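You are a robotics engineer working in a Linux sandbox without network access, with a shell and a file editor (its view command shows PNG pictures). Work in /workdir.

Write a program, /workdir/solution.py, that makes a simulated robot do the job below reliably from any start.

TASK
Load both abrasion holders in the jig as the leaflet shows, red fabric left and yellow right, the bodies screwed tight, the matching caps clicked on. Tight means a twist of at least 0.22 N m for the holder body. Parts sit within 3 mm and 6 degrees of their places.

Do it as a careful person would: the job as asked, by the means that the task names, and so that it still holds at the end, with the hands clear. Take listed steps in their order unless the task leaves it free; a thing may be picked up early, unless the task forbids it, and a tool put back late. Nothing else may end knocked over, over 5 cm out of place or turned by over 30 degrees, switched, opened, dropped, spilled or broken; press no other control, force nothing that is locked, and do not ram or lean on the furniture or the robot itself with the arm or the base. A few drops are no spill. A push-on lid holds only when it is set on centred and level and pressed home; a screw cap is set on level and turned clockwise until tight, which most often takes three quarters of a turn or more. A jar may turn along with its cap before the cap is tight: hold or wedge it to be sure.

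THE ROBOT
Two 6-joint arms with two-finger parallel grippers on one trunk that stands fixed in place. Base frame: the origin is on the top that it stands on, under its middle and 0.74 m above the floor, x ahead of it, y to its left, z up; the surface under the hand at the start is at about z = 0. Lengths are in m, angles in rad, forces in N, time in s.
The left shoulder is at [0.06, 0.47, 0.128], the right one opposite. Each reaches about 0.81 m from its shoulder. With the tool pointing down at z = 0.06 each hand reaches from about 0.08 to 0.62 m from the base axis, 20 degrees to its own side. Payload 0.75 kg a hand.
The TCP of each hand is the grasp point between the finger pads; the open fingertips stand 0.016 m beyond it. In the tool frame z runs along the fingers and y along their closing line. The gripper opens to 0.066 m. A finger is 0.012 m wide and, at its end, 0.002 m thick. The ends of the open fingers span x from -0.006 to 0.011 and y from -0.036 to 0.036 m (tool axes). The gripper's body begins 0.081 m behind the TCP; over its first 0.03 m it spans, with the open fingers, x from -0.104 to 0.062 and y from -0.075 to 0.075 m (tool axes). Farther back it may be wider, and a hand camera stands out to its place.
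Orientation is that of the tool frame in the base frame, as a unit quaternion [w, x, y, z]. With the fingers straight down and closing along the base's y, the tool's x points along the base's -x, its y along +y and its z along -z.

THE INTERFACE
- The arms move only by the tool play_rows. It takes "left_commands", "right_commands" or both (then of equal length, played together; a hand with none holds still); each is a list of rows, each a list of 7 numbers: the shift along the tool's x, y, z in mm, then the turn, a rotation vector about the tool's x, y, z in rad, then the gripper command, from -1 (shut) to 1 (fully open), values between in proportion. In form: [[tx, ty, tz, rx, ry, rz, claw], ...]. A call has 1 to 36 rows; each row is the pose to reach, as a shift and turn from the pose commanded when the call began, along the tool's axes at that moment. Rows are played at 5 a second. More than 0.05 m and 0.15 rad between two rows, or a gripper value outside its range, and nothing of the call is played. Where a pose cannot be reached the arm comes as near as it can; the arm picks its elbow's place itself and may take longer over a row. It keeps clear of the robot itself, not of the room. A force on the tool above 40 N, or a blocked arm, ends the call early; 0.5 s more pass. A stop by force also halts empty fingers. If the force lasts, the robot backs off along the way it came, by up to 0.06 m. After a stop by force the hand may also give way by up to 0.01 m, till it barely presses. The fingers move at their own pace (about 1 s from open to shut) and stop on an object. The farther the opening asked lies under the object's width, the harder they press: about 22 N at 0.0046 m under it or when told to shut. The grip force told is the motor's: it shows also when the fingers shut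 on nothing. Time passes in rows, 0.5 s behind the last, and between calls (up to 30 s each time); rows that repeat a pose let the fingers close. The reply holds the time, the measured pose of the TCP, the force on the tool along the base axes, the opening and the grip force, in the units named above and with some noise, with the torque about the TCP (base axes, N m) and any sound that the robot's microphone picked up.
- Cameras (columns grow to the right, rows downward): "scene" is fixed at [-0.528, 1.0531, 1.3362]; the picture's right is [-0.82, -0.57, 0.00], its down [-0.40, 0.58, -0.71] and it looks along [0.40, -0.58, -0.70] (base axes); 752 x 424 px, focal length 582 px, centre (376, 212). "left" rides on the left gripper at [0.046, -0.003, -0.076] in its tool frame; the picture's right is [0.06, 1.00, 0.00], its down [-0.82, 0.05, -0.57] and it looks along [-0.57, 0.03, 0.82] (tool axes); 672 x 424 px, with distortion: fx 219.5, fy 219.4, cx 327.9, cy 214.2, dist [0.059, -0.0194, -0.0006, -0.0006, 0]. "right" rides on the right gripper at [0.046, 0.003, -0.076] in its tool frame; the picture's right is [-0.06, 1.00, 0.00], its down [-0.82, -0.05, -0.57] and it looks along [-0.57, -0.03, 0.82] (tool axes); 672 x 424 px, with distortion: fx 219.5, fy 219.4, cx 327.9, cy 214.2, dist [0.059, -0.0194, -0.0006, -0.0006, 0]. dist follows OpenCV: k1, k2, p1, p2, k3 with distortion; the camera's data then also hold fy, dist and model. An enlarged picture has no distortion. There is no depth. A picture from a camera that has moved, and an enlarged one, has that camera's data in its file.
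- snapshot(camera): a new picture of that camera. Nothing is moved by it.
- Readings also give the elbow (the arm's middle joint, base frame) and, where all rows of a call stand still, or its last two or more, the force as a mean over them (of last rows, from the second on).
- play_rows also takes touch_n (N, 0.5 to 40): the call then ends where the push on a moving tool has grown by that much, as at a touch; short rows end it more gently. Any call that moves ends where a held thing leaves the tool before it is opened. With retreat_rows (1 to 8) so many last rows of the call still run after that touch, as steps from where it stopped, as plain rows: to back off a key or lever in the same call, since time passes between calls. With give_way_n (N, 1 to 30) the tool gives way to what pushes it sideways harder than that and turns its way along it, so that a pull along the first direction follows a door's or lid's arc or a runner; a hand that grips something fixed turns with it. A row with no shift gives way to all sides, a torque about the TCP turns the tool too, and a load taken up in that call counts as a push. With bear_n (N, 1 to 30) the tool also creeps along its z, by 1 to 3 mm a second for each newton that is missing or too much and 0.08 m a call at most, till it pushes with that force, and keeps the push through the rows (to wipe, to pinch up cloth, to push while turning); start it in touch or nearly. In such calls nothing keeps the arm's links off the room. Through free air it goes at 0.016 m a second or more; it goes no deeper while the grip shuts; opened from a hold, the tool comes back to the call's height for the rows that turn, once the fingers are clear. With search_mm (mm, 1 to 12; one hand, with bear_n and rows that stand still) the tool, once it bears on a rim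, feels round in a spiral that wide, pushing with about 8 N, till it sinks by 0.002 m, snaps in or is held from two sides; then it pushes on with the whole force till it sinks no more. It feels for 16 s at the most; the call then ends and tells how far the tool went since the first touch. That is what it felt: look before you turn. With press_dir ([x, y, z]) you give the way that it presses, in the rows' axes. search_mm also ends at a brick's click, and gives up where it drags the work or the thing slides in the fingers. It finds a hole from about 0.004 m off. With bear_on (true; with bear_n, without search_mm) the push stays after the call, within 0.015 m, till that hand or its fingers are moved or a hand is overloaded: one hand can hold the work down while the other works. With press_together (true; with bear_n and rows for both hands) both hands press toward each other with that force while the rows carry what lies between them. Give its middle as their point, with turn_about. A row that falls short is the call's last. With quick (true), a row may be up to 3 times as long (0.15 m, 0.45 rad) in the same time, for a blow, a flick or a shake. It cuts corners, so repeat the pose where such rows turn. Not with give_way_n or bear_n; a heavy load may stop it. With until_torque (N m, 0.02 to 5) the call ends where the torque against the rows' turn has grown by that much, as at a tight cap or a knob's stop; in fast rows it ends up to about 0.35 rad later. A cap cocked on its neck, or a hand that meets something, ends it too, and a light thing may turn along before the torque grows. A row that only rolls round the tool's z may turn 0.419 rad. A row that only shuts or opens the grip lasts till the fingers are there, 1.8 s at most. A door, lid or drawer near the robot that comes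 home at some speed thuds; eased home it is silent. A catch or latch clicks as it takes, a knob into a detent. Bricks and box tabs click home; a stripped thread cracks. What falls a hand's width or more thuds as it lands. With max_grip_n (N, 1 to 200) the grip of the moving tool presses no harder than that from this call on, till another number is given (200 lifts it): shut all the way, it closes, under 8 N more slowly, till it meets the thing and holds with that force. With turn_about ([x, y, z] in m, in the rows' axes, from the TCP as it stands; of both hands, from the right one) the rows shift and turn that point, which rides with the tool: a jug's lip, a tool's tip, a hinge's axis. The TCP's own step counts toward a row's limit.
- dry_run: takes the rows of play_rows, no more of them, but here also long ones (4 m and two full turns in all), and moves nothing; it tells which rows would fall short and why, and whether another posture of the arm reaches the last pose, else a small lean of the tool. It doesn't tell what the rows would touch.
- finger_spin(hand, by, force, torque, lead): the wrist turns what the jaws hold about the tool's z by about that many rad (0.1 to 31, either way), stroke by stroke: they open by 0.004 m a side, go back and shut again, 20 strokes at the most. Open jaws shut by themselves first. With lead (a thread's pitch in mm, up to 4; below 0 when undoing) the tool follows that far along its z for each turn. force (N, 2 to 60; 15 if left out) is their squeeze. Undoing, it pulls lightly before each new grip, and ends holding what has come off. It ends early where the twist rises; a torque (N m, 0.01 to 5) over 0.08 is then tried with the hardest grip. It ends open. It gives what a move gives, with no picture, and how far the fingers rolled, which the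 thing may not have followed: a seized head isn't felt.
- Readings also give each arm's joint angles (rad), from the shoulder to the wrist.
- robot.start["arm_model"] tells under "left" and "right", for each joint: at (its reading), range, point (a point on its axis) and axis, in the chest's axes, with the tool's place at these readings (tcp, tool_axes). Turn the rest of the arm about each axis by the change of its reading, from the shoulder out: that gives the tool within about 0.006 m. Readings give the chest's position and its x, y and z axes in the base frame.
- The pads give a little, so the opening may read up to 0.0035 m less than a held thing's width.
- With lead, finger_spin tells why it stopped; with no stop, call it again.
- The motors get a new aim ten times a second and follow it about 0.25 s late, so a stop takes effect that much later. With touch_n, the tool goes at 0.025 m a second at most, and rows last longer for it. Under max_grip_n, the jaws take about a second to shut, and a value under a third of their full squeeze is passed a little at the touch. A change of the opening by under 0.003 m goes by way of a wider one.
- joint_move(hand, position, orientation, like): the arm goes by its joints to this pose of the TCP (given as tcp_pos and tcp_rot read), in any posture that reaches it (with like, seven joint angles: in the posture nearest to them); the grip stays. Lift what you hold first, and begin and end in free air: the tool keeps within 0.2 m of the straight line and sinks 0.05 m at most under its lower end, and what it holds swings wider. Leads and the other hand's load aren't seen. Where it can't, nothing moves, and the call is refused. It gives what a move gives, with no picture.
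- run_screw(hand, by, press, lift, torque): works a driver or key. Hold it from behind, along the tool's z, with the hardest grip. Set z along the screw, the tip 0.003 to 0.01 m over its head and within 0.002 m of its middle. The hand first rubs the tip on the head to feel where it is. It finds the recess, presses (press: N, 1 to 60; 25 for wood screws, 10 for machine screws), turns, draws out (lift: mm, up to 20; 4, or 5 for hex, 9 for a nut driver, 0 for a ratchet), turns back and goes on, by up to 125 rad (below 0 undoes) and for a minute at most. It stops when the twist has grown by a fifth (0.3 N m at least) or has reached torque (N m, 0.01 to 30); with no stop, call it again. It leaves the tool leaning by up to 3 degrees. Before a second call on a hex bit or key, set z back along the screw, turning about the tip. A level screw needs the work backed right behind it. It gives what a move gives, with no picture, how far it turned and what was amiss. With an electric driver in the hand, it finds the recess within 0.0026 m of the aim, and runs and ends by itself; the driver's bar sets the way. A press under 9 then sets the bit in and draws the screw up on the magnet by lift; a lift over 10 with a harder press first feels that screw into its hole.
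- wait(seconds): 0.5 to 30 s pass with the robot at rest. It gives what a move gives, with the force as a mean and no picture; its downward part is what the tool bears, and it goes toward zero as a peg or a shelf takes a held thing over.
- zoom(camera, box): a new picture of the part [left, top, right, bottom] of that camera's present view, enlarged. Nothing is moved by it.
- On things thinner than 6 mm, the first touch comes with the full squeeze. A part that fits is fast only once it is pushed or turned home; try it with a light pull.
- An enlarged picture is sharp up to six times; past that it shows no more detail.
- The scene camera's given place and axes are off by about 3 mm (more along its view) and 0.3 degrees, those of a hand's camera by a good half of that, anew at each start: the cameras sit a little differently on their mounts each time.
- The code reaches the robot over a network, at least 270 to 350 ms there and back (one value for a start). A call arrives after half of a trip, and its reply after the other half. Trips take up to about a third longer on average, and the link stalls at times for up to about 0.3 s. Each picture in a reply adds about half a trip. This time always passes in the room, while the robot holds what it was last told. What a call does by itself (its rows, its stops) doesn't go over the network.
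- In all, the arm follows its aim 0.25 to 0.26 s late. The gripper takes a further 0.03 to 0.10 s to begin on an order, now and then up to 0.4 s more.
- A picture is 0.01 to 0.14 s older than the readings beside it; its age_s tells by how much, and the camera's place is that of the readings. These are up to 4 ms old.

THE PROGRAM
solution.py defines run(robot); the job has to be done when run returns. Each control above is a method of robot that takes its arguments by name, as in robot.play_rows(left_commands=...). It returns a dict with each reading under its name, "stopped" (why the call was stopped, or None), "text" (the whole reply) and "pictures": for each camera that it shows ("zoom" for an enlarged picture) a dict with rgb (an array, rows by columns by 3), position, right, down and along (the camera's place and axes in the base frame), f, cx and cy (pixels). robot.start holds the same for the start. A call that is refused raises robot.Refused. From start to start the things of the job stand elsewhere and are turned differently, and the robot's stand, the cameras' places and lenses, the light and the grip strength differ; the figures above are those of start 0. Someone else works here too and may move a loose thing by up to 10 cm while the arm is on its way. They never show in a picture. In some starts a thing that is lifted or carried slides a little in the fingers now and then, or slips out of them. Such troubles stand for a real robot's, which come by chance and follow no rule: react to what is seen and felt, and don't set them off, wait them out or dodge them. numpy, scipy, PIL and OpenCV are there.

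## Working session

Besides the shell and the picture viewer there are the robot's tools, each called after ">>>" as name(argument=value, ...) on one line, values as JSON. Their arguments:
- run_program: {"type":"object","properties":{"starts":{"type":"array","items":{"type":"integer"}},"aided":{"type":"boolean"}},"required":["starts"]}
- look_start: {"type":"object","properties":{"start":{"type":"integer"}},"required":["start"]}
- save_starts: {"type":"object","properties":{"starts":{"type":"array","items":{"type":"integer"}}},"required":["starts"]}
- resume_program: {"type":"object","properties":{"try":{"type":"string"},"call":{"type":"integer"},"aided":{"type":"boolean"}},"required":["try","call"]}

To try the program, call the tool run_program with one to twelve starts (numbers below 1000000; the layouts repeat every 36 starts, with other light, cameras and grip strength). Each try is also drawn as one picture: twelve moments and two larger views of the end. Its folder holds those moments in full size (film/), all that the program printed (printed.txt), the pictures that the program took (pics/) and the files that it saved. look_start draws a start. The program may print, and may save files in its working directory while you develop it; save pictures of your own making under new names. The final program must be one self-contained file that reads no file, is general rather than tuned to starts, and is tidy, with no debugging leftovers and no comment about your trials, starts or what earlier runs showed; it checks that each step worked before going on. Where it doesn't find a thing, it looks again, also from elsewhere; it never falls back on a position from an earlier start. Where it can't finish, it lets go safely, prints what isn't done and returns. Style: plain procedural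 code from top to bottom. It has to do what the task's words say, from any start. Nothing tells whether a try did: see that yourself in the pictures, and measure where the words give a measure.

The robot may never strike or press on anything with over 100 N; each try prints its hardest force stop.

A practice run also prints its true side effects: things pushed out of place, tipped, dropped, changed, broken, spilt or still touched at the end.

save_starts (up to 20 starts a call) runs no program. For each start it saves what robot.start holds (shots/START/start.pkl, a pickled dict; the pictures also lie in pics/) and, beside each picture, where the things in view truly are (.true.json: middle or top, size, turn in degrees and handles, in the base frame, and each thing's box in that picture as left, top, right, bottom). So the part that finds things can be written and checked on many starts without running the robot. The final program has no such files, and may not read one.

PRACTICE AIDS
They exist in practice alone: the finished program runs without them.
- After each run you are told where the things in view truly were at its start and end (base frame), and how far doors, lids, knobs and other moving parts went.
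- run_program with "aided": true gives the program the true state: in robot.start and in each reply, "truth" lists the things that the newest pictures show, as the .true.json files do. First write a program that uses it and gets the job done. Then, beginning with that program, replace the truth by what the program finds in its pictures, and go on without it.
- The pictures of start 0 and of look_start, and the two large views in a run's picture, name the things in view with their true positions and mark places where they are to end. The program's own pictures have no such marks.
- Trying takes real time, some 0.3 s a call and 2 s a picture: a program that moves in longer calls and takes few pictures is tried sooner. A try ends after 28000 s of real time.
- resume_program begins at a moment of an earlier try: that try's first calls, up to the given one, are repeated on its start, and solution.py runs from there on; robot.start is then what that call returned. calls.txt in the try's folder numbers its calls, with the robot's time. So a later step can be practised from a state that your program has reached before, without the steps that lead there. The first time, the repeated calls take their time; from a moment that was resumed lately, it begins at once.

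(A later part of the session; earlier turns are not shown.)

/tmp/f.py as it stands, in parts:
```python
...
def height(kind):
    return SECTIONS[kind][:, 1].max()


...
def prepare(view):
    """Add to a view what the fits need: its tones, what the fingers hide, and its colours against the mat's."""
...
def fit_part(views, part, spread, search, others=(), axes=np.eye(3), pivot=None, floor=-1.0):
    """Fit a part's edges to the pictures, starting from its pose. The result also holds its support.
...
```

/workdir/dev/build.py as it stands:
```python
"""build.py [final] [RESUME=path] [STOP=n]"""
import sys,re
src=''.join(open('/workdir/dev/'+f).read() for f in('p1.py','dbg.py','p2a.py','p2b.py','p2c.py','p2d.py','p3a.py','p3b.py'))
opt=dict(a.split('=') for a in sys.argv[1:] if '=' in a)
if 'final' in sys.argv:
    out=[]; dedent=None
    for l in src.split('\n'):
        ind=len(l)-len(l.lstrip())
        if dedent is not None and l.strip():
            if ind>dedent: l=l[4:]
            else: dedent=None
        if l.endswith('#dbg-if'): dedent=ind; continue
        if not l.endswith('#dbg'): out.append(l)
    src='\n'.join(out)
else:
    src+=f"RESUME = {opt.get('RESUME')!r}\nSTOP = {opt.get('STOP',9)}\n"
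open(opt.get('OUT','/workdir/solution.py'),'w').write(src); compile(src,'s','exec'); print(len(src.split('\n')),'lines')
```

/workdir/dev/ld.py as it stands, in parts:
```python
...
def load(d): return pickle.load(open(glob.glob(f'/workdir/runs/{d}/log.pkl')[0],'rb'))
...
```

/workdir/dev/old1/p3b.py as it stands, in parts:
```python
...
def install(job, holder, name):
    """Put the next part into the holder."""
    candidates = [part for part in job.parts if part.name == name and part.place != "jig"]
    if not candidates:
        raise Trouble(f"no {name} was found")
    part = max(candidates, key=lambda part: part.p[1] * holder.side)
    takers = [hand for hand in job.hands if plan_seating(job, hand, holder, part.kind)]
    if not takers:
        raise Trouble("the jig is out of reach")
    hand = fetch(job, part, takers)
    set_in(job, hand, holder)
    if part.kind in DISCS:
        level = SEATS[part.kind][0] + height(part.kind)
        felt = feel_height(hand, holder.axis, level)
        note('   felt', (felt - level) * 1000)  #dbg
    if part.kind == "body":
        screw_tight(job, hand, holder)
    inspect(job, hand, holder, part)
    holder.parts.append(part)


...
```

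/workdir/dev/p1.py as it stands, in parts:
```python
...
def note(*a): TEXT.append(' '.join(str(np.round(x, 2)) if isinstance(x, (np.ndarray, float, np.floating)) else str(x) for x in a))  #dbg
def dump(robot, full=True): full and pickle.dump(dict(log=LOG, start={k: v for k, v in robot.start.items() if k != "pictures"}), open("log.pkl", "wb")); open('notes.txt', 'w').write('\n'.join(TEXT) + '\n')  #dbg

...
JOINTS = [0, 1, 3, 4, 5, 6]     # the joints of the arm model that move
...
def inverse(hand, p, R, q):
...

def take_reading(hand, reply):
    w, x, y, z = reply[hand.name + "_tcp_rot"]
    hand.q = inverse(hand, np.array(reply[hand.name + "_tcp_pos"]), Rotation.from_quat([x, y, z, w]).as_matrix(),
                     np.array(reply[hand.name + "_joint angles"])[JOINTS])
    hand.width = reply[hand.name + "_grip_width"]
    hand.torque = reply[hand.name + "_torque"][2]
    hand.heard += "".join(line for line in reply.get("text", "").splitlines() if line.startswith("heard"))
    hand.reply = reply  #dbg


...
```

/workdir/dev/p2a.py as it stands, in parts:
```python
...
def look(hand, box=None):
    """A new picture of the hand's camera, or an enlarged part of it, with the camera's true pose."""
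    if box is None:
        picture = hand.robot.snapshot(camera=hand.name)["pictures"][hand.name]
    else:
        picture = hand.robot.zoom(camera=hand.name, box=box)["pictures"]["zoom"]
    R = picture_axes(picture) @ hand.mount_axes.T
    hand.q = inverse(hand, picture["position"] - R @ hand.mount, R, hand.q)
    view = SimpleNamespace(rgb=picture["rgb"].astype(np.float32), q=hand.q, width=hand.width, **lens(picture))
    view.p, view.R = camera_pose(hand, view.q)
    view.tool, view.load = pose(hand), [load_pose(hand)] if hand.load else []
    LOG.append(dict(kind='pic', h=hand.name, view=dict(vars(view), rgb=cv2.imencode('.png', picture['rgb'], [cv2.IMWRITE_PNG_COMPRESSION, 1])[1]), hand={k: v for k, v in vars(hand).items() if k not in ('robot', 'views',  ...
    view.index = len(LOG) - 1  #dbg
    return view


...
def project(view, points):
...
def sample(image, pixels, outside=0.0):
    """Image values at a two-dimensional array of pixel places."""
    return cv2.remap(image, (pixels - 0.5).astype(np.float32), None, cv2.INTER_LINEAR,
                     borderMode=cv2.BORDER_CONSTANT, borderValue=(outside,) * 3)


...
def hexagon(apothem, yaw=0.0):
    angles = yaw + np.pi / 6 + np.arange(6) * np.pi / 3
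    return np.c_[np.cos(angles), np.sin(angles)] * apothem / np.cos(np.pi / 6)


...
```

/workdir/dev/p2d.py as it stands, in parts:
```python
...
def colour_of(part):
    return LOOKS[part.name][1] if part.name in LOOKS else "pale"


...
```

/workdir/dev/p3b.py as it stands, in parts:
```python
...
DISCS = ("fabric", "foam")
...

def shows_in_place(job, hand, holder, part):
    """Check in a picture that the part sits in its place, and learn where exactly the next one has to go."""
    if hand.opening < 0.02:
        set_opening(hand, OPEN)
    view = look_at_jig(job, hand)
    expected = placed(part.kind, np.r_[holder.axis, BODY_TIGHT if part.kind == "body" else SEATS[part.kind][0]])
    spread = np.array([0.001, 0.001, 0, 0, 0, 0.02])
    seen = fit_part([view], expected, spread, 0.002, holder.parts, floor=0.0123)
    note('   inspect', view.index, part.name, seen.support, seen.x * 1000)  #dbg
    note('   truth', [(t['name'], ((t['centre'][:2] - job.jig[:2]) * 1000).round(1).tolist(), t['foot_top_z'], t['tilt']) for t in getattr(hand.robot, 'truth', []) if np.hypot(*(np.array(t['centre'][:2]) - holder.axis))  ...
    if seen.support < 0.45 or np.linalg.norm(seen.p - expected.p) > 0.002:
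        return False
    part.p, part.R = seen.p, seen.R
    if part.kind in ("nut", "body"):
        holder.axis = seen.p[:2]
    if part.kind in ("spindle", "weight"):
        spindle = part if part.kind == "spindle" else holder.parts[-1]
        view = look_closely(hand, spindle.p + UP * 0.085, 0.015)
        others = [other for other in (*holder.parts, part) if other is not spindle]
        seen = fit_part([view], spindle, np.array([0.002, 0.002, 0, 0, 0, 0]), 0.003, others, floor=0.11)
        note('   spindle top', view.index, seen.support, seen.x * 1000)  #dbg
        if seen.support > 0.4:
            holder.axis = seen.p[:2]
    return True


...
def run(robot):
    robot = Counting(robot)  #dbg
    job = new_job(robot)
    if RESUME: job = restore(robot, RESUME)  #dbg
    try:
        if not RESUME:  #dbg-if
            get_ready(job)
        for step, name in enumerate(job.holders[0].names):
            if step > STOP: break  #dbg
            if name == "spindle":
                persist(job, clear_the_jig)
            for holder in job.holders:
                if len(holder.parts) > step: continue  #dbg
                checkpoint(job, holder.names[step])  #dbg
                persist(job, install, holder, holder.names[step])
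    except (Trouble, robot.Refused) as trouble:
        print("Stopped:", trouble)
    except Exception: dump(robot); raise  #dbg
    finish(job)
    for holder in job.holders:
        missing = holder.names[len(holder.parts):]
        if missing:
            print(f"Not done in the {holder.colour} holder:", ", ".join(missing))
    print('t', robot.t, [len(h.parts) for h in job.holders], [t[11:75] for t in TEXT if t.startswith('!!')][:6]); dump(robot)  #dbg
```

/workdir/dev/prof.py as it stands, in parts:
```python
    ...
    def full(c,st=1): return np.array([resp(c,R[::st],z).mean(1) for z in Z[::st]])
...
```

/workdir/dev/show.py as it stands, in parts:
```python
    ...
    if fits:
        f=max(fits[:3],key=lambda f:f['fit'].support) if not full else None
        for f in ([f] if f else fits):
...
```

>>> run_program(starts=[0,1,12,14], aided=true)

```text
start 0: the program crashed; ended at 266 s after 124 calls; force stops 0; side effects: none; picture: runs/017_start0/film.png
truly, at the start (base frame, m): ring nut middle [0.264, 0.15, 0.007], turned 140.0 degrees; red fabric disc middle [0.364, -0.125, 0.02], turned 87.0 degrees; foam disc middle [0.362, 0.125, 0.021], turned 90.0 degrees; steel insert middle [0.097, 0.006, 0.009], turned -170.0 degrees; spindle middle [0.362, -0.014, 0.051], turned 90.0 degrees; loading weight middle [0.34, 0.306, 0.012], turned -37.0 degrees; ring nut middle [0.467, -0.396, 0.007], turned -158.0 degrees; yellow fabric disc middle [0.362, 0.055, 0.02], turned 90.0 degrees; foam disc middle [0.362, -0.205, 0.021], turned 90.0 degrees; steel insert middle [0.153, -0.184, 0.009], turned 133.0 degrees; spindle middle [0.362, -0.066, 0.051], turned 90.0 degrees; loading weight middle [0.267, -0.407, 0.012], turned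 76.0 degrees; holder body middle [0.071, 0.253, 0.021], turned 145.0 degrees; red marker cap middle [0.181, 0.006, 0.008], turned -2.0 degrees; holder body middle [0.029, -0.258, 0.021], turned -29.0 degrees; yellow marker cap middle [0.151, 0.18, 0.008], turned -9.0 degrees
truly, at the end (base frame, m): ring nut middle [0.262, 0.01, 0.015], turned 90.0 degrees; red fabric disc middle [0.262, 0.01, 0.012], turned -54.0 degrees; foam disc middle [0.362, 0.125, 0.021], turned 90.0 degrees; steel insert middle [0.097, 0.006, 0.009], turned -170.0 degrees; spindle middle [0.362, -0.014, 0.051], turned 90.0 degrees; loading weight middle [0.34, 0.306, 0.012], turned -37.0 degrees; ring nut middle [0.262, -0.09, 0.015], turned -150.0 degrees; foam disc middle [0.362, -0.205, 0.021], turned 90.0 degrees; steel insert middle [0.153, -0.184, 0.009], turned 133.0 degrees; spindle middle [0.362, -0.066, 0.051], turned 90.0 degrees; loading weight middle [0.267, -0.407, 0.012], turned 76.0 degrees; holder body middle [0.071, 0.253, 0.021], turned 145.0 degrees; red marker cap middle [0.181, 0.006, 0.008], turned -2.0 degrees; holder body middle [0.029, -0.258, 0.021], turned -29.0 degrees; yellow marker cap middle [0.151, 0.18, 0.008], turned -9.0 degrees; leaflet middle [0.553, 0.091, 0.133], turned -91.0 degrees
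Traceback (most recent call last):
  File "solution.py", line 2118, in run
    persist(job, install, holder, holder.names[step])
    ~~~~~~~^^^^^^^^^^^^^^^^^^^^^^^^^^^^^^^^^^^^^^^^^^
  File "solution.py", line 2060, in persist
    if not lost or not all(find_again(job, part) for part in lost):
                       ~~~^^^^^^^^^^^^^^^^^^^^^^^^^^^^^^^^^^^^^^^^
  File "solution.py", line 2060, in <genexpr>
    if not lost or not all(find_again(job, part) for part in lost):
                           ~~~~~~~~~~^^^^^^^^^^^
  File "solution.py", line 1456, in find_again
    seen = spot_part(job, views, part, posts(job, part), middle, 0.12) if views else None
           ~~~~~~~~~^^^^^^^^^^^^^^^^^^^^^^^^^^^^^^^^^^^^^^^^^^^^^^^^^^
  File "solution.py", line 1163, in spot_part
    for f in sorted(fits, key=lambda f: -f.score)[:3]: note('   spot', [v.index for v in views], part.name, centre(f) * 1000, f.R[:, 2], 'score', f.score, f.support, f.likeness, f.rough, fits.index(f))  #dbg
                                                                                                                                                                                           ~~~~~~~~~~^^^
ValueError: The truth value of an array with more than one element is ambiguous. Use a.any() or a.all()

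start 1: the program crashed; ended at 312 s after 153 calls; force stops 0; side effects: none; picture: runs/017_start1/film.png
truly, at the start (base frame, m): ring nut middle [0.309, 0.294, 0.007], turned 82.0 degrees; red fabric disc middle [0.364, -0.018, 0.016], turned 92.0 degrees; foam disc middle [0.362, 0.225, 0.021], turned 90.0 degrees; steel insert middle [0.305, 0.445, 0.009], turned -112.0 degrees; spindle middle [0.362, 0.086, 0.051], turned 90.0 degrees; loading weight middle [0.065, 0.246, 0.012], turned -34.0 degrees; ring nut middle [0.31, -0.111, 0.007], turned -103.0 degrees; yellow fabric disc middle [0.362, 0.152, 0.02], turned 90.0 degrees; foam disc middle [0.361, -0.084, 0.015], turned 81.0 degrees; steel insert middle [0.139, -0.302, 0.009], turned -108.0 degrees; spindle middle [0.362, 0.034, 0.051], turned 90.0 degrees; loading weight middle [0.2, -0.217, 0.012], turned 87.0 degrees; holder body middle [0.501, 0.28, 0.021], turned 180.0 degrees; red marker cap middle [0.313, -0.023, 0.008], turned 6.0 degrees; holder body middle [0.136, 0.025, 0.021], turned 63.0 degrees; yellow marker cap middle [0.204, 0.275, 0.008], turned -129.0 degrees
truly, at the end (base frame, m): ring nut middle [0.262, 0.11, 0.015], turned 30.0 degrees; red fabric disc middle [0.262, 0.11, 0.012], turned 98.0 degrees; steel insert middle [0.305, 0.445, 0.009], turned -112.0 degrees; spindle middle [0.362, 0.086, 0.051], turned 90.0 degrees; loading weight middle [0.065, 0.246, 0.012], turned -34.0 degrees; ring nut middle [0.262, 0.01, 0.015], turned -30.0 degrees; foam disc middle [0.361, -0.084, 0.015], turned 81.0 degrees; steel insert middle [0.139, -0.302, 0.009], turned -108.0 degrees; spindle middle [0.362, 0.034, 0.051], turned 90.0 degrees; loading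 weight middle [0.2, -0.217, 0.012], turned 87.0 degrees; holder body middle [0.501, 0.28, 0.021], turned 180.0 degrees; red marker cap middle [0.313, -0.023, 0.008], turned 6.0 degrees; holder body middle [0.136, 0.025, 0.021], turned 63.0 degrees; yellow marker cap middle [0.204, 0.275, 0.008], turned -129.0 degrees; leaflet middle [0.583, -0.005, 0.133], turned -84.0 degrees
Traceback (most recent call last):
  File "solution.py", line 2118, in run
    persist(job, install, holder, holder.names[step])
    ~~~~~~~^^^^^^^^^^^^^^^^^^^^^^^^^^^^^^^^^^^^^^^^^^
  File "solution.py", line 2060, in persist
    if not lost or not all(find_again(job, part) for part in lost):
                       ~~~^^^^^^^^^^^^^^^^^^^^^^^^^^^^^^^^^^^^^^^^
  File "solution.py", line 2060, in <genexpr>
    if not lost or not all(find_again(job, part) for part in lost):
                           ~~~~~~~~~~^^^^^^^^^^^
  File "solution.py", line 1456, in find_again
    seen = spot_part(job, views, part, posts(job, part), middle, 0.12) if views else None
           ~~~~~~~~~^^^^^^^^^^^^^^^^^^^^^^^^^^^^^^^^^^^^^^^^^^^^^^^^^^
  File "solution.py", line 1163, in spot_part
    for f in sorted(fits, key=lambda f: -f.score)[:3]: note('   spot', [v.index for v in views], part.name, centre(f) * 1000, f.R[:, 2], 'score', f.score, f.support, f.likeness, f.rough, fits.index(f))  #dbg
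                                                                                                                                                                                           ~~~~~~~~~~^^^
ValueError: The truth value of an array with more than one element is ambiguous. Use a.any() or a.all()

start 12: the program crashed; ended at 295 s after 141 calls; force stops 0; side effects: none; picture: runs/017_start12/film.png
truly, at the start (base frame, m): ring nut middle [0.168, 0.129, 0.007], turned -173.0 degrees; red fabric disc middle [0.361, -0.122, 0.018], turned 84.0 degrees; foam disc middle [0.367, 0.131, 0.021], turned 89.0 degrees; steel insert middle [0.258, 0.117, 0.009], turned -75.0 degrees; spindle middle [0.362, -0.014, 0.051], turned 90.0 degrees; loading weight middle [0.198, 0.349, 0.012], turned -126.0 degrees; ring nut middle [0.096, -0.297, 0.007], turned 8.0 degrees; yellow fabric disc middle [0.362, 0.055, 0.02], turned 90.0 degrees; foam disc middle [0.361, -0.206, 0.021], turned 86.0 degrees; steel insert middle [0.229, -0.297, 0.009], turned -61.0 degrees; spindle middle [0.362, -0.066, 0.051], turned 90.0 degrees; loading weight middle [0.134, -0.083, 0.012], turned -106.0 degrees; holder body middle [0.445, 0.146, 0.021], turned -162.0 degrees; red marker cap middle [0.42, -0.192, 0.008], turned -2.0 degrees; holder body middle [0.137, -0.164, 0.021], turned 71.0 degrees; yellow marker cap middle [0.315, 0.019, 0.008], turned 85.0 degrees
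truly, at the end (base frame, m): ring nut middle [0.261, 0.01, 0.015], turned 150.0 degrees; red fabric disc middle [0.262, 0.01, 0.012], turned 107.0 degrees; steel insert middle [0.258, 0.117, 0.009], turned -75.0 degrees; spindle middle [0.362, -0.014, 0.051], turned 90.0 degrees; loading weight middle [0.198, 0.349, 0.012], turned -126.0 degrees; ring nut middle [0.262, -0.09, 0.015], turned -30.0 degrees; yellow fabric disc middle [0.362, 0.055, 0.02], turned 90.0 degrees; foam disc middle [0.361, -0.206, 0.021], turned 86.0 degrees; steel insert middle [0.229, -0.297, 0.009], turned -61.0 degrees; spindle middle [0.362, -0.066, 0.051], turned 90.0 degrees; loading weight middle [0.134, -0.083, 0.012], turned -106.0 degrees; holder body middle [0.445, 0.146, 0.021], turned -162.0 degrees; red marker cap middle [0.42, -0.192, 0.008], turned -2.0 degrees; holder body middle [0.137, -0.164, 0.021], turned 71.0 degrees; leaflet middle [0.55, -0.121, 0.133], turned -88.0 degrees
Traceback (most recent call last):
  File "solution.py", line 2118, in run
    persist(job, install, holder, holder.names[step])
    ~~~~~~~^^^^^^^^^^^^^^^^^^^^^^^^^^^^^^^^^^^^^^^^^^
  File "solution.py", line 2060, in persist
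    if not lost or not all(find_again(job, part) for part in lost):
                       ~~~^^^^^^^^^^^^^^^^^^^^^^^^^^^^^^^^^^^^^^^^
  File "solution.py", line 2060, in <genexpr>
    if not lost or not all(find_again(job, part) for part in lost):
                           ~~~~~~~~~~^^^^^^^^^^^
  File "solution.py", line 1456, in find_again
    seen = spot_part(job, views, part, posts(job, part), middle, 0.12) if views else None
           ~~~~~~~~~^^^^^^^^^^^^^^^^^^^^^^^^^^^^^^^^^^^^^^^^^^^^^^^^^^
  File "solution.py", line 1163, in spot_part
    for f in sorted(fits, key=lambda f: -f.score)[:3]: note('   spot', [v.index for v in views], part.name, centre(f) * 1000, f.R[:, 2], 'score', f.score, f.support, f.likeness, f.rough, fits.index(f))  #dbg
                                                                                                                                                                                           ~~~~~~~~~~^^^
ValueError: The truth value of an array with more than one element is ambiguous. Use a.any() or a.all()

start 14: the program ran to its end; ended at 4 s after 3 calls; force stops 0; side effects: none; picture: runs/017_start14/film.png
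truly, at the start (base frame, m): ring nut middle [0.124, 0.259, 0.007], turned 7.0 degrees; red fabric disc middle [0.362, -0.135, 0.02], turned 90.0 degrees; foam disc middle [0.361, 0.101, 0.015], turned 94.0 degrees; steel insert middle [0.255, 0.24, 0.009], turned -121.0 degrees; spindle middle [0.362, -0.014, 0.051], turned 90.0 degrees; loading weight middle [0.423, 0.238, 0.012], turned 114.0 degrees; ring nut middle [0.165, -0.039, 0.007], turned -170.0 degrees; yellow fabric disc middle [0.363, 0.041, 0.018], turned 96.0 degrees; foam disc middle [0.362, -0.205, 0.021], turned 90.0 degrees; steel insert middle [0.42, -0.176, 0.009], turned -99.0 degrees; spindle middle [0.362, -0.066, 0.051], turned 90.0 degrees; loading weight middle [0.161, -0.112, 0.012], turned -3.0 degrees; holder body middle [0.255, 0.33, 0.021], turned 48.0 degrees; red marker cap middle [0.363, -0.465, 0.008], turned 15.0 degrees; holder body middle [0.214, -0.434, 0.021], turned 66.0 degrees; yellow marker cap middle [0.244, 0.141, 0.008], turned -180.0 degrees
truly, at the end (base frame, m): ring nut middle [0.124, 0.259, 0.007], turned 7.0 degrees; red fabric disc middle [0.362, -0.135, 0.02], turned 90.0 degrees; foam disc middle [0.361, 0.101, 0.015], turned 94.0 degrees; steel insert middle [0.255, 0.24, 0.009], turned -121.0 degrees; spindle middle [0.362, -0.014, 0.051], turned 90.0 degrees; loading weight middle [0.423, 0.238, 0.012], turned 114.0 degrees; ring nut middle [0.165, -0.039, 0.007], turned -170.0 degrees; yellow fabric disc middle [0.363, 0.041, 0.018], turned 96.0 degrees; foam disc middle [0.362, -0.205, 0.021], turned 90.0 degrees; steel insert middle [0.42, -0.176, 0.009], turned -99.0 degrees; spindle middle [0.362, -0.066, 0.051], turned 90.0 degrees; loading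 weight middle [0.161, -0.112, 0.012], turned -3.0 degrees; holder body middle [0.255, 0.33, 0.021], turned 48.0 degrees; red marker cap middle [0.363, -0.465, 0.008], turned 15.0 degrees; holder body middle [0.214, -0.434, 0.021], turned 66.0 degrees; yellow marker cap middle [0.244, 0.141, 0.008], turned -180.0 degrees
Stopped: a pose is out of reach
Not done in the red holder: nut, red fabric, foam, insert, body, spindle, weight, red cap
Not done in the yellow holder: nut, yellow fabric, foam, insert, body, spindle, weight, yellow cap
t 4.1 [0, 0] []
```

```bash
cd /workdir/runs; for s in 0 1 12; do echo "--- $s"; grep -v "settle\|jig fit\|trim\|disc \|   cal" 017_start$s/notes.txt | tail -14 | cut -c1-230; done; echo; cat 017_start14/notes.txt | cut -c1-200; cat 017_start14/calls.txt | cut -c1-200; python -c "
import pickle,numpy as np
s=pickle.load(open('/workdir/shots/14/start.pkl','rb')); print(s['left_tcp_pos'],s['right_tcp_pos'],s['left_tcp_rot'],s['right_tcp_rot'],s['left_joint angles'],s['right_joint angles']); print(s['arm_model']['left']['range'])"
```

```text
--- 0
   gripped red fabric 36.6 22.0 [-0.23 -0.4  -1.24]
set in right red fabric 1 yaw -0.87 -0.0 t 192.4
   held 92 fabric 0.96 [-0.45  1.29  0.03  2.82  0.05  4.62]
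   held 96 fabric 0.96 [-0.34  0.99  0.08 -4.05  0.09  2.04]
   lined up 1 [-0.39  0.08 -0.66]
   over the nut [-0.13  0.4   1.1 ]
   felt -0.62 
   inspect 105 red fabric 0.0 [0. 0. 0. 0. 0. 0.]
   truth [('red fabric disc', [0.0, 54.0], [0.011, 0.013], 0)]
   inspect 108 red fabric 0.0 [0. 0. 0. 0. 0. 0.]
   truth [('red fabric disc', [0.0, 54.0], [0.011, 0.013], 0)]
   inspect 111 red fabric 0.0 [0. 0. 0. 0. 0. 0.]
   truth [('red fabric disc', [0.0, 54.0], [0.011, 0.013], 0)]
!! trouble the red fabric does not sit as it should
--- 1
set in left red fabric 1 yaw -0.87 0.0 t 247.8
   held 118 fabric 0.97 [ 0.67  0.61 -0.11 -3.27 -0.14  0.45]
   held 122 fabric 0.97 [  0.75   0.28  -0.09 -11.45  -0.09  -2.13]
   held 126 fabric 0.96 [ 0.76  0.24 -0.09 -9.35 -0.1  -5.52]
   lined up 2 [ 0.71 -0.8   0.42]
   over the nut [ 0.93 -0.26  1.19]
   felt 0.18 
   inspect 135 red fabric 0.0 [0. 0. 0. 0. 0. 0.]
   truth [('red fabric disc', [-9.0, 49.0], [0.011, 0.013], 0)]
   inspect 138 red fabric 0.0 [0. 0. 0. 0. 0. 0.]
   truth [('red fabric disc', [-9.0, 49.0], [0.011, 0.013], 0)]
   inspect 141 red fabric 0.0 [0. 0. 0. 0. 0. 0.]
   truth [('red fabric disc', [-9.0, 49.0], [0.011, 0.013], 0)]
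!! trouble the red fabric does not sit as it should
--- 12
   gripped red fabric 36.9 23.2 [ 0.27 -0.54  0.02]
set in left red fabric 1 yaw -0.87 0.0 t 232.9
   held 109 fabric 1.0 [-0.57  1.07 -0.15  0.18 -0.21 -6.37]
   held 114 fabric 0.96 [-0.58  0.94 -0.1  -1.07 -0.14 -5.03]
   lined up 1 [ 0.43  0.57 -0.32]
   over the nut [0.35 0.03 0.34]
   felt -0.77 
   inspect 123 red fabric 0.0 [0. 0. 0. 0. 0. 0.]
   truth [('red fabric disc', [3.0, 57.0], [0.011, 0.013], 0)]
   inspect 126 red fabric 0.0 [0. 0. 0. 0. 0. 0.]
   truth [('red fabric disc', [3.0, 57.0], [0.011, 0.013], 0)]
   inspect 129 red fabric 0.0 [0. 0. 0. 0. 0. 0.]
   truth [('red fabric disc', [3.0, 57.0], [0.011, 0.013], 0)]
!! trouble the red fabric does not sit as it should

   anchor 0.9 [-0.48  0.81 -0.48 -0.   -0.34 -0.48] [-0.48  0.81 -0.48 -0.   -0.34 -0.48] []
1 0.9 s joint_move
2 3.0 s play_rows
3 4.1 s joint_move
[0.3195, 0.3316, 0.2809] [0.3536, -0.025, 0.2097] [-0.004, 0.001, 1.0, 0.002] [-0.004, -0.001, 1.0, -0.006] [0.49, -0.197, 0.0, 1.611, 0.0, 1.737, 0.489] [0.988, 0.848, 0.0, 0.283, 0.0, 2.025, 0.986]
[[-3.05433, 3.05433], [-1.81514, 1.22173], [0.0, 0.0], [0.03491, 3.10669], [-3.05433, 3.05433], [-1.8326, 2.19911], [-3.05433, 3.05433]]
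```

```bash
cd /workdir/dev; python - <<'EOF'
p='/workdir/dev/p1.py'; s=open(p).read()
s=s.replace('''def take_reading(hand, reply):
    w, x, y, z = reply[hand.name + "_tcp_rot"]
    hand.q = inverse(hand, np.array(reply[hand.name + "_tcp_pos"]), Rotation.from_quat([x, y, z, w]).as_matrix(),
                     np.array(reply[hand.name + "_joint angles"])[JOINTS])
''','''def joints_read(hand, p, R, reply):
    """The joint angles of a reply, refined by the tool's pose, which is read more finely, unless that is ambiguous."""
    coarse = np.array(reply[hand.name + "_joint angles"])[JOINTS]
    try:
        fine = inverse(hand, p, R, coarse)
    except Trouble:
        return coarse
    return fine if np.abs(fine - coarse).max() < 0.03 else coarse


def take_reading(hand, reply):
    w, x, y, z = reply[hand.name + "_tcp_rot"]
    hand.q = joints_read(hand, np.array(reply[hand.name + "_tcp_pos"]), Rotation.from_quat([x, y, z, w]).as_matrix(), reply)
''')
open(p,'w').write(s)
p='/workdir/dev/p2a.py'; s=open(p).read()
s=s.replace('''    if box is None:
        picture = hand.robot.snapshot(camera=hand.name)["pictures"][hand.name]
    else:
        picture = hand.robot.zoom(camera=hand.name, box=box)["pictures"]["zoom"]
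''','''    reply = hand.robot.snapshot(camera=hand.name) if box is None else hand.robot.zoom(camera=hand.name, box=box)
    picture = reply["pictures"][hand.name if box is None else "zoom"]
''').replace('''inverse(hand, picture["position"] - R @ hand.mount, R, hand.q)''','''joints_read(hand, picture["position"] - R @ hand.mount, R, hand.q)''')
open(p,'w').write(s)
p='/workdir/dev/p1.py'; s=open(p).read()
s=s.replace('''def joints_read(hand, p, R, reply):
    """The joint angles of a reply, refined by the tool's pose, which is read more finely, unless that is ambiguous."""
    coarse = np.array(reply[hand.name + "_joint angles"])[JOINTS]
''','''def joints_read(hand, p, R, coarse):
    """Joint angles refined by the tool's pose, which is read more finely, unless that leaves them in doubt."""
''').replace('''Rotation.from_quat([x, y, z, w]).as_matrix(), reply)
''','''Rotation.from_quat([x, y, z, w]).as_matrix(),
                         np.array(reply[hand.name + "_joint angles"])[JOINTS])
''').replace("np.abs(fine - coarse).max() < 0.03","np.abs(fine - coarse).max() < 0.1")
open(p,'w').write(s)
p='/workdir/dev/p2d.py'; s=open(p).read()
s=s.replace("fits.index(f))","[g is f for g in fits].index(True))")
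open(p,'w').write(s)
p='/workdir/dev/p3b.py'; s=open(p).read()
old=s[s.index('    spread = np.array([0.001, 0.001, 0, 0, 0, 0.02])\n'):s.index("    note('   truth'")]
s=s.replace(old,"")
s=s.replace('''    if seen.support < 0.45 or np.linalg.norm(seen.p - expected.p) > 0.002:
        return False
''','''    if part.kind in DISCS:
        part.p, part.R = expected.p, expected.R
        return shows_colour(view, part)
    seen = fit_part([view], expected, np.array([0.001, 0.001, 0, 0, 0, 0.02]), 0.002, holder.parts, floor=0.0123)
    note('   inspect', view.index, part.name, seen.support, seen.x * 1000)  #dbg
    if seen.support < 0.45 or np.linalg.norm(seen.p - expected.p) > 0.002:
        return False
''')
s=s.replace('''def shows_in_place(job, hand, holder, part):''','''def shows_colour(view, disc):
    """Whether the face of a disc shows in its colour where it is thought to lie."""
    prepare(view)
    face = disc.p + np.c_[np.r_[hexagon(0.004), hexagon(0.01)], np.full(12, height(disc.kind))]
    share = sample(view.colours[colour_of(disc)], project(view, face)[None]).mean()
    note('   colour', view.index, disc.name, share, {c: round(float(sample(m, project(view, face)[None]).mean()), 2) for c, m in view.colours.items()})  #dbg
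    return share > 0.5


def shows_in_place(job, hand, holder, part):''')
s=s.replace("    except Exception: dump(robot); raise  #dbg\n","    except Exception as e: import traceback; print('CRASH', [l.strip() for l in traceback.format_exc().split('\\n') if 'File' in l][-2:], repr(e)[:200]); dump(robot); return  #dbg\n")
open(p,'w').write(s)
EOF
python build.py
```

```text
2148 lines
```

>>> run_program(starts=[0,1,12,14], aided=true)

```text
start 0: the program ran to its end; ended at 1300 s after 561 calls; force stops 0; side effects: none; picture: runs/018_start0/film.png
truly, at the start (base frame, m): ring nut middle [0.264, 0.15, 0.007], turned 140.0 degrees; red fabric disc middle [0.364, -0.125, 0.02], turned 87.0 degrees; foam disc middle [0.362, 0.125, 0.021], turned 90.0 degrees; steel insert middle [0.097, 0.006, 0.009], turned -170.0 degrees; spindle middle [0.362, -0.014, 0.051], turned 90.0 degrees; loading weight middle [0.34, 0.306, 0.012], turned -37.0 degrees; ring nut middle [0.467, -0.396, 0.007], turned -158.0 degrees; yellow fabric disc middle [0.362, 0.055, 0.02], turned 90.0 degrees; foam disc middle [0.362, -0.205, 0.021], turned 90.0 degrees; steel insert middle [0.153, -0.184, 0.009], turned 133.0 degrees; spindle middle [0.362, -0.066, 0.051], turned 90.0 degrees; loading weight middle [0.267, -0.407, 0.012], turned 76.0 degrees; holder body middle [0.071, 0.253, 0.021], turned 145.0 degrees; red marker cap middle [0.181, 0.006, 0.008], turned -2.0 degrees; holder body middle [0.029, -0.258, 0.021], turned -29.0 degrees; yellow marker cap middle [0.151, 0.18, 0.008], turned -9.0 degrees
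truly, at the end (base frame, m): ring nut middle [0.262, 0.01, 0.015], turned 89.0 degrees; loading weight middle [0.263, 0.011, 0.104], turned -58.0 degrees; ring nut middle [0.262, -0.09, 0.015], turned -152.0 degrees; spindle middle [0.262, -0.09, 0.084], turned 88.0 degrees; loading weight middle [0.263, -0.091, 0.104], turned 105.0 degrees; holder body middle [0.262, 0.01, 0.037], turned 170.0 degrees; red marker cap middle [0.263, 0.011, 0.128], turned -93.0 degrees; holder body middle [0.262, -0.09, 0.037], turned -98.0 degrees; yellow marker cap middle [0.262, -0.09, 0.128], turned -139.0 degrees; sieve cover middle [0.202, 0.745, 0.014], turned -90.0 degrees; leaflet middle [0.553, 0.091, 0.133], turned -91.0 degrees
t 1300.3 [8, 8] []

start 1: the program ran to its end; ended at 1222 s after 551 calls; force stops 0; side effects: none; picture: runs/018_start1/film.png
truly, at the start (base frame, m): ring nut middle [0.309, 0.294, 0.007], turned 82.0 degrees; red fabric disc middle [0.364, -0.018, 0.016], turned 92.0 degrees; foam disc middle [0.362, 0.225, 0.021], turned 90.0 degrees; steel insert middle [0.305, 0.445, 0.009], turned -112.0 degrees; spindle middle [0.362, 0.086, 0.051], turned 90.0 degrees; loading weight middle [0.065, 0.246, 0.012], turned -34.0 degrees; ring nut middle [0.31, -0.111, 0.007], turned -103.0 degrees; yellow fabric disc middle [0.362, 0.152, 0.02], turned 90.0 degrees; foam disc middle [0.361, -0.084, 0.015], turned 81.0 degrees; steel insert middle [0.139, -0.302, 0.009], turned -108.0 degrees; spindle middle [0.362, 0.034, 0.051], turned 90.0 degrees; loading weight middle [0.2, -0.217, 0.012], turned 87.0 degrees; holder body middle [0.501, 0.28, 0.021], turned 180.0 degrees; red marker cap middle [0.313, -0.023, 0.008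], turned 6.0 degrees; holder body middle [0.136, 0.025, 0.021], turned 63.0 degrees; yellow marker cap middle [0.204, 0.275, 0.008], turned -129.0 degrees
truly, at the end (base frame, m): ring nut middle [0.262, 0.11, 0.015], turned 28.0 degrees; loading weight middle [0.262, 0.11, 0.104], turned 6.0 degrees; ring nut middle [0.262, 0.01, 0.015], turned -32.0 degrees; spindle middle [0.262, 0.01, 0.084], turned -160.0 degrees; loading weight middle [0.263, 0.01, 0.104], turned 78.0 degrees; holder body middle [0.262, 0.11, 0.037], turned 12.0 degrees; red marker cap middle [0.262, 0.11, 0.128], turned -24.0 degrees; holder body middle [0.262, 0.01, 0.037], turned 176.0 degrees; yellow marker cap middle [0.262, 0.01, 0.128], turned -28.0 degrees
t 1221.4 [8, 8] []

start 12: the program ran to its end; ended at 1374 s after 568 calls; force stops 0; side effects: none; picture: runs/018_start12/film.png
truly, at the start (base frame, m): ring nut middle [0.168, 0.129, 0.007], turned -173.0 degrees; red fabric disc middle [0.361, -0.122, 0.018], turned 84.0 degrees; foam disc middle [0.367, 0.131, 0.021], turned 89.0 degrees; steel insert middle [0.258, 0.117, 0.009], turned -75.0 degrees; spindle middle [0.362, -0.014, 0.051], turned 90.0 degrees; loading weight middle [0.198, 0.349, 0.012], turned -126.0 degrees; ring nut middle [0.096, -0.297, 0.007], turned 8.0 degrees; yellow fabric disc middle [0.362, 0.055, 0.02], turned 90.0 degrees; foam disc middle [0.361, -0.206, 0.021], turned 86.0 degrees; steel insert middle [0.229, -0.297, 0.009], turned -61.0 degrees; spindle middle [0.362, -0.066, 0.051], turned 90.0 degrees; loading weight middle [0.134, -0.083, 0.012], turned -106.0 degrees; holder body middle [0.445, 0.146, 0.021], turned -162.0 degrees; red marker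 cap middle [0.42, -0.192, 0.008], turned -2.0 degrees; holder body middle [0.137, -0.164, 0.021], turned 71.0 degrees; yellow marker cap middle [0.315, 0.019, 0.008], turned 85.0 degrees
truly, at the end (base frame, m): ring nut middle [0.262, 0.01, 0.015], turned 148.0 degrees; spindle middle [0.158, 0.254, 0.009], turned 168.0 degrees; loading weight middle [0.198, 0.349, 0.012], turned -126.0 degrees; ring nut middle [0.262, -0.09, 0.015], turned -32.0 degrees; spindle middle [0.362, -0.066, 0.051], turned 90.0 degrees; loading weight middle [0.134, -0.083, 0.012], turned -106.0 degrees; holder body middle [0.262, 0.01, 0.037], turned 32.0 degrees; red marker cap middle [0.42, -0.192, 0.008], turned -2.0 degrees; holder body middle [0.262, -0.09, 0.037], turned 33.0 degrees; yellow marker cap middle [0.159, -0.005, 0.008], turned 155.0 degrees; sieve cover middle [0.202, 0.745, 0.014], turned -90.0 degrees; leaflet middle [0.55, -0.121, 0.133], turned -88.0 degrees
Stopped: the spindle cannot be gripped as it lies
Not done in the red holder: spindle, weight, red cap
Not done in the yellow holder: spindle, weight, yellow cap
t 1373.6 [5, 5] ['the insert is not where it was', 'the spindle does not sit as it should', 'the spindle cannot be gripped as it lies', 'the spindle cannot be gripped as it lies', 'the spindle cannot be gripped as it lies', 'the spindle cannot be gripped as it lies']

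start 14: the program ran to its end; ended at 1270 s after 552 calls; force stops 0; side effects: none; picture: runs/018_start14/film.png
truly, at the start (base frame, m): ring nut middle [0.124, 0.259, 0.007], turned 7.0 degrees; red fabric disc middle [0.362, -0.135, 0.02], turned 90.0 degrees; foam disc middle [0.361, 0.101, 0.015], turned 94.0 degrees; steel insert middle [0.255, 0.24, 0.009], turned -121.0 degrees; spindle middle [0.362, -0.014, 0.051], turned 90.0 degrees; loading weight middle [0.423, 0.238, 0.012], turned 114.0 degrees; ring nut middle [0.165, -0.039, 0.007], turned -170.0 degrees; yellow fabric disc middle [0.363, 0.041, 0.018], turned 96.0 degrees; foam disc middle [0.362, -0.205, 0.021], turned 90.0 degrees; steel insert middle [0.42, -0.176, 0.009], turned -99.0 degrees; spindle middle [0.362, -0.066, 0.051], turned 90.0 degrees; loading weight middle [0.161, -0.112, 0.012], turned -3.0 degrees; holder body middle [0.255, 0.33, 0.021], turned 48.0 degrees; red marker cap middle [0.363, -0.465, 0.008], turned 15.0 degrees; holder body middle [0.214, -0.434, 0.021], turned 66.0 degrees; yellow marker cap middle [0.244, 0.141, 0.008], turned -180.0 degrees
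truly, at the end (base frame, m): ring nut middle [0.262, 0.01, 0.015], turned 28.0 degrees; loading weight middle [0.263, 0.01, 0.104], turned 94.0 degrees; ring nut middle [0.262, -0.09, 0.015], turned -92.0 degrees; spindle middle [0.262, -0.09, 0.084], turned 87.0 degrees; loading weight middle [0.262, -0.09, 0.104], turned -114.0 degrees; holder body middle [0.262, 0.01, 0.037], turned 22.0 degrees; red marker cap middle [0.263, 0.01, 0.128], turned -35.0 degrees; holder body middle [0.262, -0.09, 0.037], turned 80.0 degrees; yellow marker cap middle [0.262, -0.09, 0.128], turned -9.0 degrees; sieve cover middle [0.202, 0.745, 0.014], turned -90.0 degrees
t 1270.3 [8, 8] []
```

View /workdir/runs/018_start0/film.png

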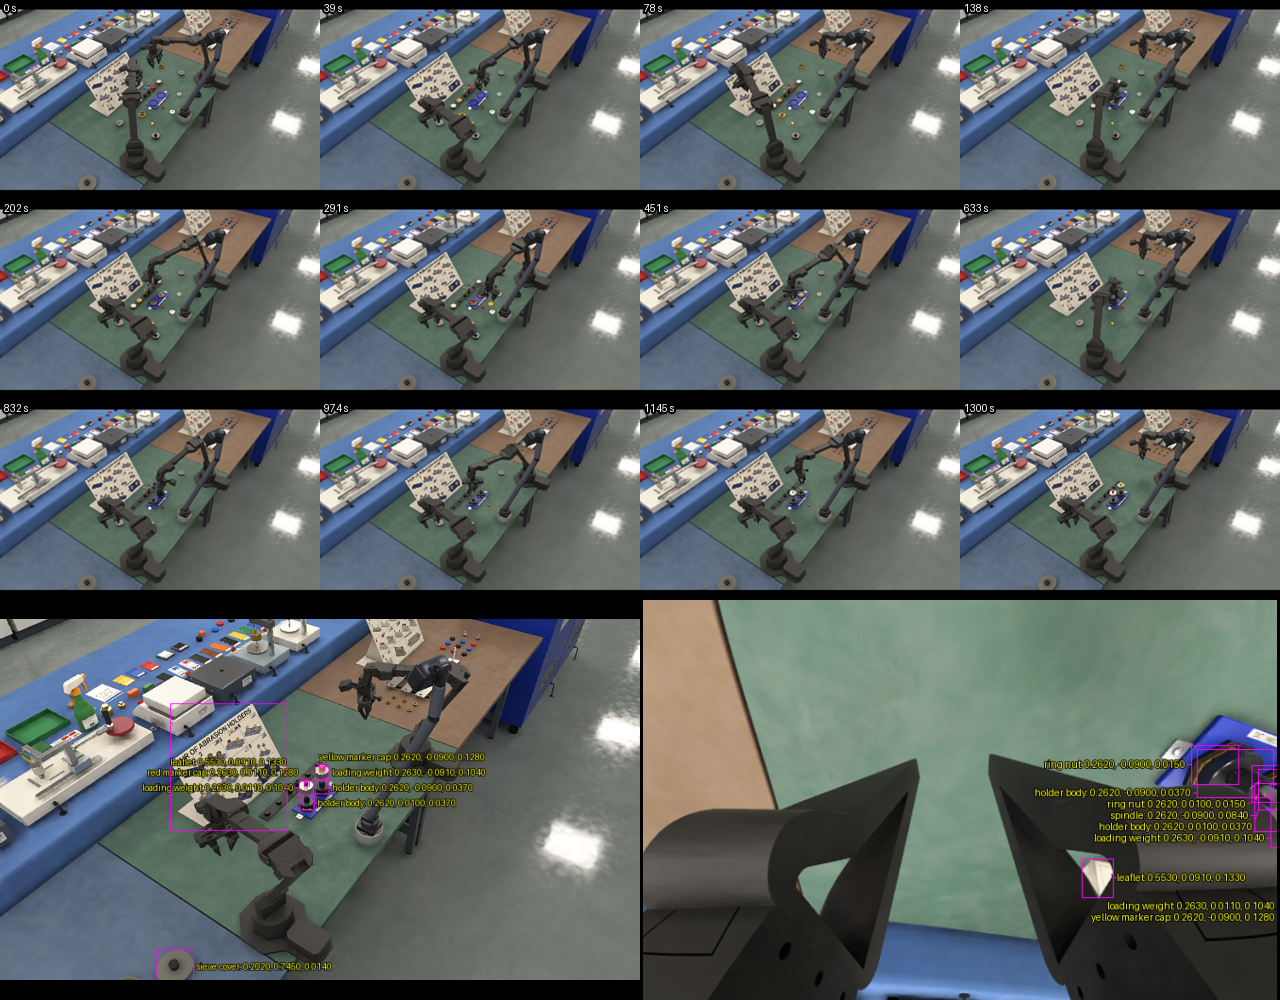

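```bash
cd /workdir; mkdir -p dev/old2; cp dev/p*.py dev/old2/; cd runs; grep -v "settle\|jig fit\|trim\|disc \|   cal" 018_start12/notes.txt | awk '/checkpoint.*body/{f=1} f' | head -90 | cut -c1-210
```

```text
== checkpoint 264 body t 567.9
pick left body [441.1  141.32  -0.38] yaw -1.05 0.55 room 12.5 t 567.9
   seen 264 body 0.78 [-1.23 -0.59 -0.92] [ 0. -0.  1.]
   lower [-0.02 -0.42 -0.06]
   gripped body 50.7 22.3 [ 0.04  0.33 -0.93]
set down left body [142.5   0.    0. ] yaw -1.4 room 16.67 t 591.8
   held 272 body 0.84 [ 0.51  0.59 -0.01  4.62 -2.91  6.  ]
   down [ 0.18 -0.44 -0.12]
pick right body [142.52  -0.62   0.  ] yaw 1.4 -0.0 room 16.78 t 615.0
   seen 279 body 0.71 [ 0.72 -1.46  2.11] [0. 0. 1.]
   lower [ 0.75 -0.81 -1.24]
   gripped body 50.6 23.0 [ 0.56 -1.83 -2.45]
set in right body 1 yaw -0.87 -0.0 t 639.4
   held 287 body 0.84 [ 0.9   0.93  0.22 -4.66 -0.06  7.48]
   held 290 body 0.83 [ 0.8   1.    0.23 -5.22 -0.06  6.12]
   lined up 1 [-0.46 -0.3  -0.58]
   pressed [ 0.39 -0.    0.01] [0.2 4.1 8.5] 
   stroke 4.79 0.07 [] [ 0.56 -0.01 -1.1 ]
   stroke 9.58 0.14 [] [ 0.44 -0.02 -1.51]
   stroke 14.37 0.09 [] [ 0.54  0.2  -1.18]
   reply 319 757.7 ['stopped in row 36 (right hand): the torque grew by the amount asked; the commanded pose is now the measured one']
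   stroke 19.28 0.4 [-0.12 -0.04  0.03  0.1   0.16  0.13  0.23  0.17  0.17  0.32  0.34  0.37  0.38  0.4 ] [ 0.54  0.29 -1.79]
   anchor 781.0 [-1.28 -1.21  1.11 -0.08 -2.11  8.48] [ 1.79 20.88  7.06 -1.79 -2.99 -0.62] []
   felt -0.53 
   truth [('holder body', [3.0, 57.0], [0.017, 0.058], 0)]
   inspect 340 body 0.73 [-0.06 -0.08  0.    0.    0.    0.01]
== checkpoint 344 body t 791.0
pick right body [ 135.16 -171.01    0.55] yaw 1.22 -0.0 room 24.49 t 791.0
   seen 342 body 0.71 [-1.15 -0.93  1.35] [0. 0. 1.]
   lower [ 0.54 -0.79  0.93]
   gripped body 51.0 23.2 [ 0.44 -0.99 -0.17]
set in right body -1 yaw 0.87 -0.0 t 810.1
   held 350 body 0.81 [ 0.37  0.97  0.27 -0.67  0.01  8.93]
   held 353 body 0.8 [ 0.37  0.89  0.24 -0.34  0.01  7.55]
   lined up 1 [ 0.19 -0.61 -0.65]
   pressed [ 0.03 -0.43  0.42] [-1.4  0.3 15.3] 
   stroke 4.8 0.12 [] [ 0.93 -0.96 -2.82]
   stroke 9.59 0.06 [] [ 0.64 -0.76 -2.32]
   stroke 14.37 0.09 [] [ 0.52 -0.68 -2.15]
   reply 384 932.8 ['stopped in row 35 (right hand): the torque grew by the amount asked; the commanded pose is now the measured one']
   stroke 19.19 0.47 [-0.05  0.01  0.04  0.08  0.22  0.24  0.28  0.29  0.31  0.35  0.35  0.39  0.47] [ 0.46 -0.64 -1.4 ]
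   anchor 956.8 [ 0.1  -0.82  0.17 -0.03  0.54  4.61] [ 0.33 17.69  6.34 -0.17 -0.47 -5.02] []
   felt -0.08 
   truth [('holder body', [3.0, -43.0], [0.017, 0.058], 0)]
   inspect 404 body 0.68 [ 0.1   0.02  0.   -0.    0.    0.01]
pick right yellow cap [310.99  13.81  -0.42] yaw 0.17 0.3 room -1.78 t 966.9
   seen 406 yellow cap 0.85 [ 1.35 -2.03 -0.2 ] [-0. -0.  1.]
   lower [-0.13 -0.35 -0.54]
   gripped yellow cap 16.6 22.7 [ 0.07 -0.74 -1.64]
set down right yellow cap [155.  -12.5   0. ] yaw 1.4 room 12.52 t 984.4
   held 414 cap 1.0 [-0.   -0.12  0.16  1.49 -0.11 -2.58]
   down [ 0.68 -0.06 -0.44]
== checkpoint 423 spindle t 1000.7
pick right spindle [359. -21.   5.] yaw 1.05 -0.0 room 18.23 t 1000.7
   seen 420 spindle 0.72 [ 0.64 -0.07  0.  ] [0.   0.01 1.  ]
   lower [ 0.33 -0.03 -0.45]
   gripped spindle 9.1 23.5 [ 0.34 -0.74 -1.32]
set in right spindle 1 yaw -0.87 0.0 t 1018.4
   held 428 spindle 0.47 [ 0.69  1.17  0.51  1.25  0.35 -3.35]
   slid? 0.76 [ 0.75  0.36 -9.92] -0.3
   held 433 spindle 0.71 [ 0.51  0.23 -0.17  5.04  1.22  2.38]
   lined up 1 [-0.7   0.27 -0.46]
   pressed [-0.19  0.71 -1.6 ] [-0.5  2.2  3.8] 
   pressed [0.34 0.74 0.52] [-3.  -5.3  3.7] 
   truth []
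   inspect 440 spindle 0.31 [ 0.35 -0.46 -0.   -0.   -0.    0.  ]
   truth []
   inspect 443 spindle 0.25 [-0.98  0.06  0.   -0.    0.   -0.  ]
   truth []
   inspect 446 spindle 0.22 [-0.38  1.65 -0.    0.   -0.    0.  ]
!! trouble the spindle does not sit as it should
   spot [451, 453, 455] spindle [215.55 -43.13   7.17] [0.   1.   0.01] score 0.75 0.79 0.85 0.57 2
   spot [451, 453, 455] spindle [215.55 -43.13   7.17] [0.   1.   0.01] score 0.75 0.79 0.85 0.57 3
   spot [451, 453, 455] spindle [215.54 -49.77   7.24] [0.   1.   0.01] score 0.73 0.75 0.94 0.52 10
   spot [459, 462, 465] spindle [214.89 -50.86   7.16] [ 0.01  1.   -0.  ] score 0.58 0.59 0.96 0.74 0
   spot [459, 462, 465] spindle [214.89 -50.86   7.16] [ 0.01  1.   -0.  ] score 0.58 0.59 0.96 0.74 1
   spot [459, 462, 465] spindle [215.02 -50.98   6.41] [ 0.01 -1.   -0.02] score 0.55 0.57 0.92 0.69 2
found spindle loose [214.89 -50.86   7.16] [ 0.01  1.   -0.  ] []
!! trouble the spindle cannot be gripped as it lies
survey 16 [('weight', 132, -89, 3.9), ('yellow cap', 157, -13, 3.9), ('red cap', 416, -199, 2.7), ('weight', 195, 342, 1.0)]
!! trouble the spindle cannot be gripped as it lies
survey 16 [('weight', 132, -90, 4.0), ('yellow cap', 157, -13, 3.8), ('red cap', 415, -199, 3.4), ('weight', 195, 342, 1.0)]
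!! trouble the spindle cannot be gripped as it lies
survey 16 [('weight', 132, -90, 4.0), ('yellow cap', 157, -13, 3.8), ('red cap', 415, -199, 3.3), ('weight', 195, 342, 1.0)]
!! trouble the spindle cannot be gripped as it lies
survey 16 [('weight', 131, -90, 4.0), ('yellow cap', 157, -13, 2.9), ('red cap', 415, -199, 2.7), ('weight', 195, 342, 1.5)]
!! trouble the spindle cannot be gripped as it lies
survey 16 [('weight', 132, -90, 4.0), ('yellow cap', 158, -11, 3.8), ('red cap', 415, -199, 2.5), ('weight', 195, 342, 1.0)]
!! trouble the spindle cannot be gripped as it lies
```

```bash
cd /workdir/dev; python - <<'EOF'
s=open('show.py').read().replace("max(fits[:3],key","max(fits,key")
open('show.py','w').write(s)
EOF
python show.py 018_start12 420 428 433 440 451 459 462 465; python - <<'EOF'
from off import *
L=load('018_start12')['log']
for i in (420,427,428,432,433,440,451):
    e=L[i]
    if e['kind']=='pic': print(i,[(t['centre'],t['tilt'],t['foot_top_z']) for t in e['truth'] if 'spindle' in t['name']], e['view']['tool'][0].round(4))
EOF
```

```text
420 [([0.362, -0.014, 0.051], 0, [0.005, 0.097]), ([0.362, -0.066, 0.051], 0, [0.005, 0.097])] [ 0.3609 -0.0185  0.121 ]
427 [([0.261, 0.009, 0.117], 2, [0.071, 0.164]), ([0.362, -0.066, 0.051], 0, [0.005, 0.097])] [0.2603 0.0009 0.1541]
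428 [([0.261, 0.009, 0.117], 2, [0.071, 0.163]), ([0.362, -0.066, 0.051], 0, [0.005, 0.097])] [0.2596 0.0003 0.1533]
432 [([0.26, 0.013, 0.097], 17, [0.05, 0.145]), ([0.362, -0.066, 0.051], 0, [0.005, 0.097])] [ 0.2647 -0.0053  0.1311]
433 [([0.26, 0.013, 0.097], 17, [0.05, 0.145]), ([0.362, -0.066, 0.051], 0, [0.005, 0.097])] [ 0.2654 -0.0052  0.1312]
440 [([0.158, 0.254, 0.009], 85, [-0.007, 0.025]), ([0.362, -0.066, 0.051], 0, [0.005, 0.097])] [0.2602 0.     0.1589]
451 [([0.158, 0.254, 0.009], 85, [-0.007, 0.025]), ([0.362, -0.066, 0.051], 0, [0.005, 0.097])] [ 2.255e-01 -1.000e-04  1.596e-01]
```

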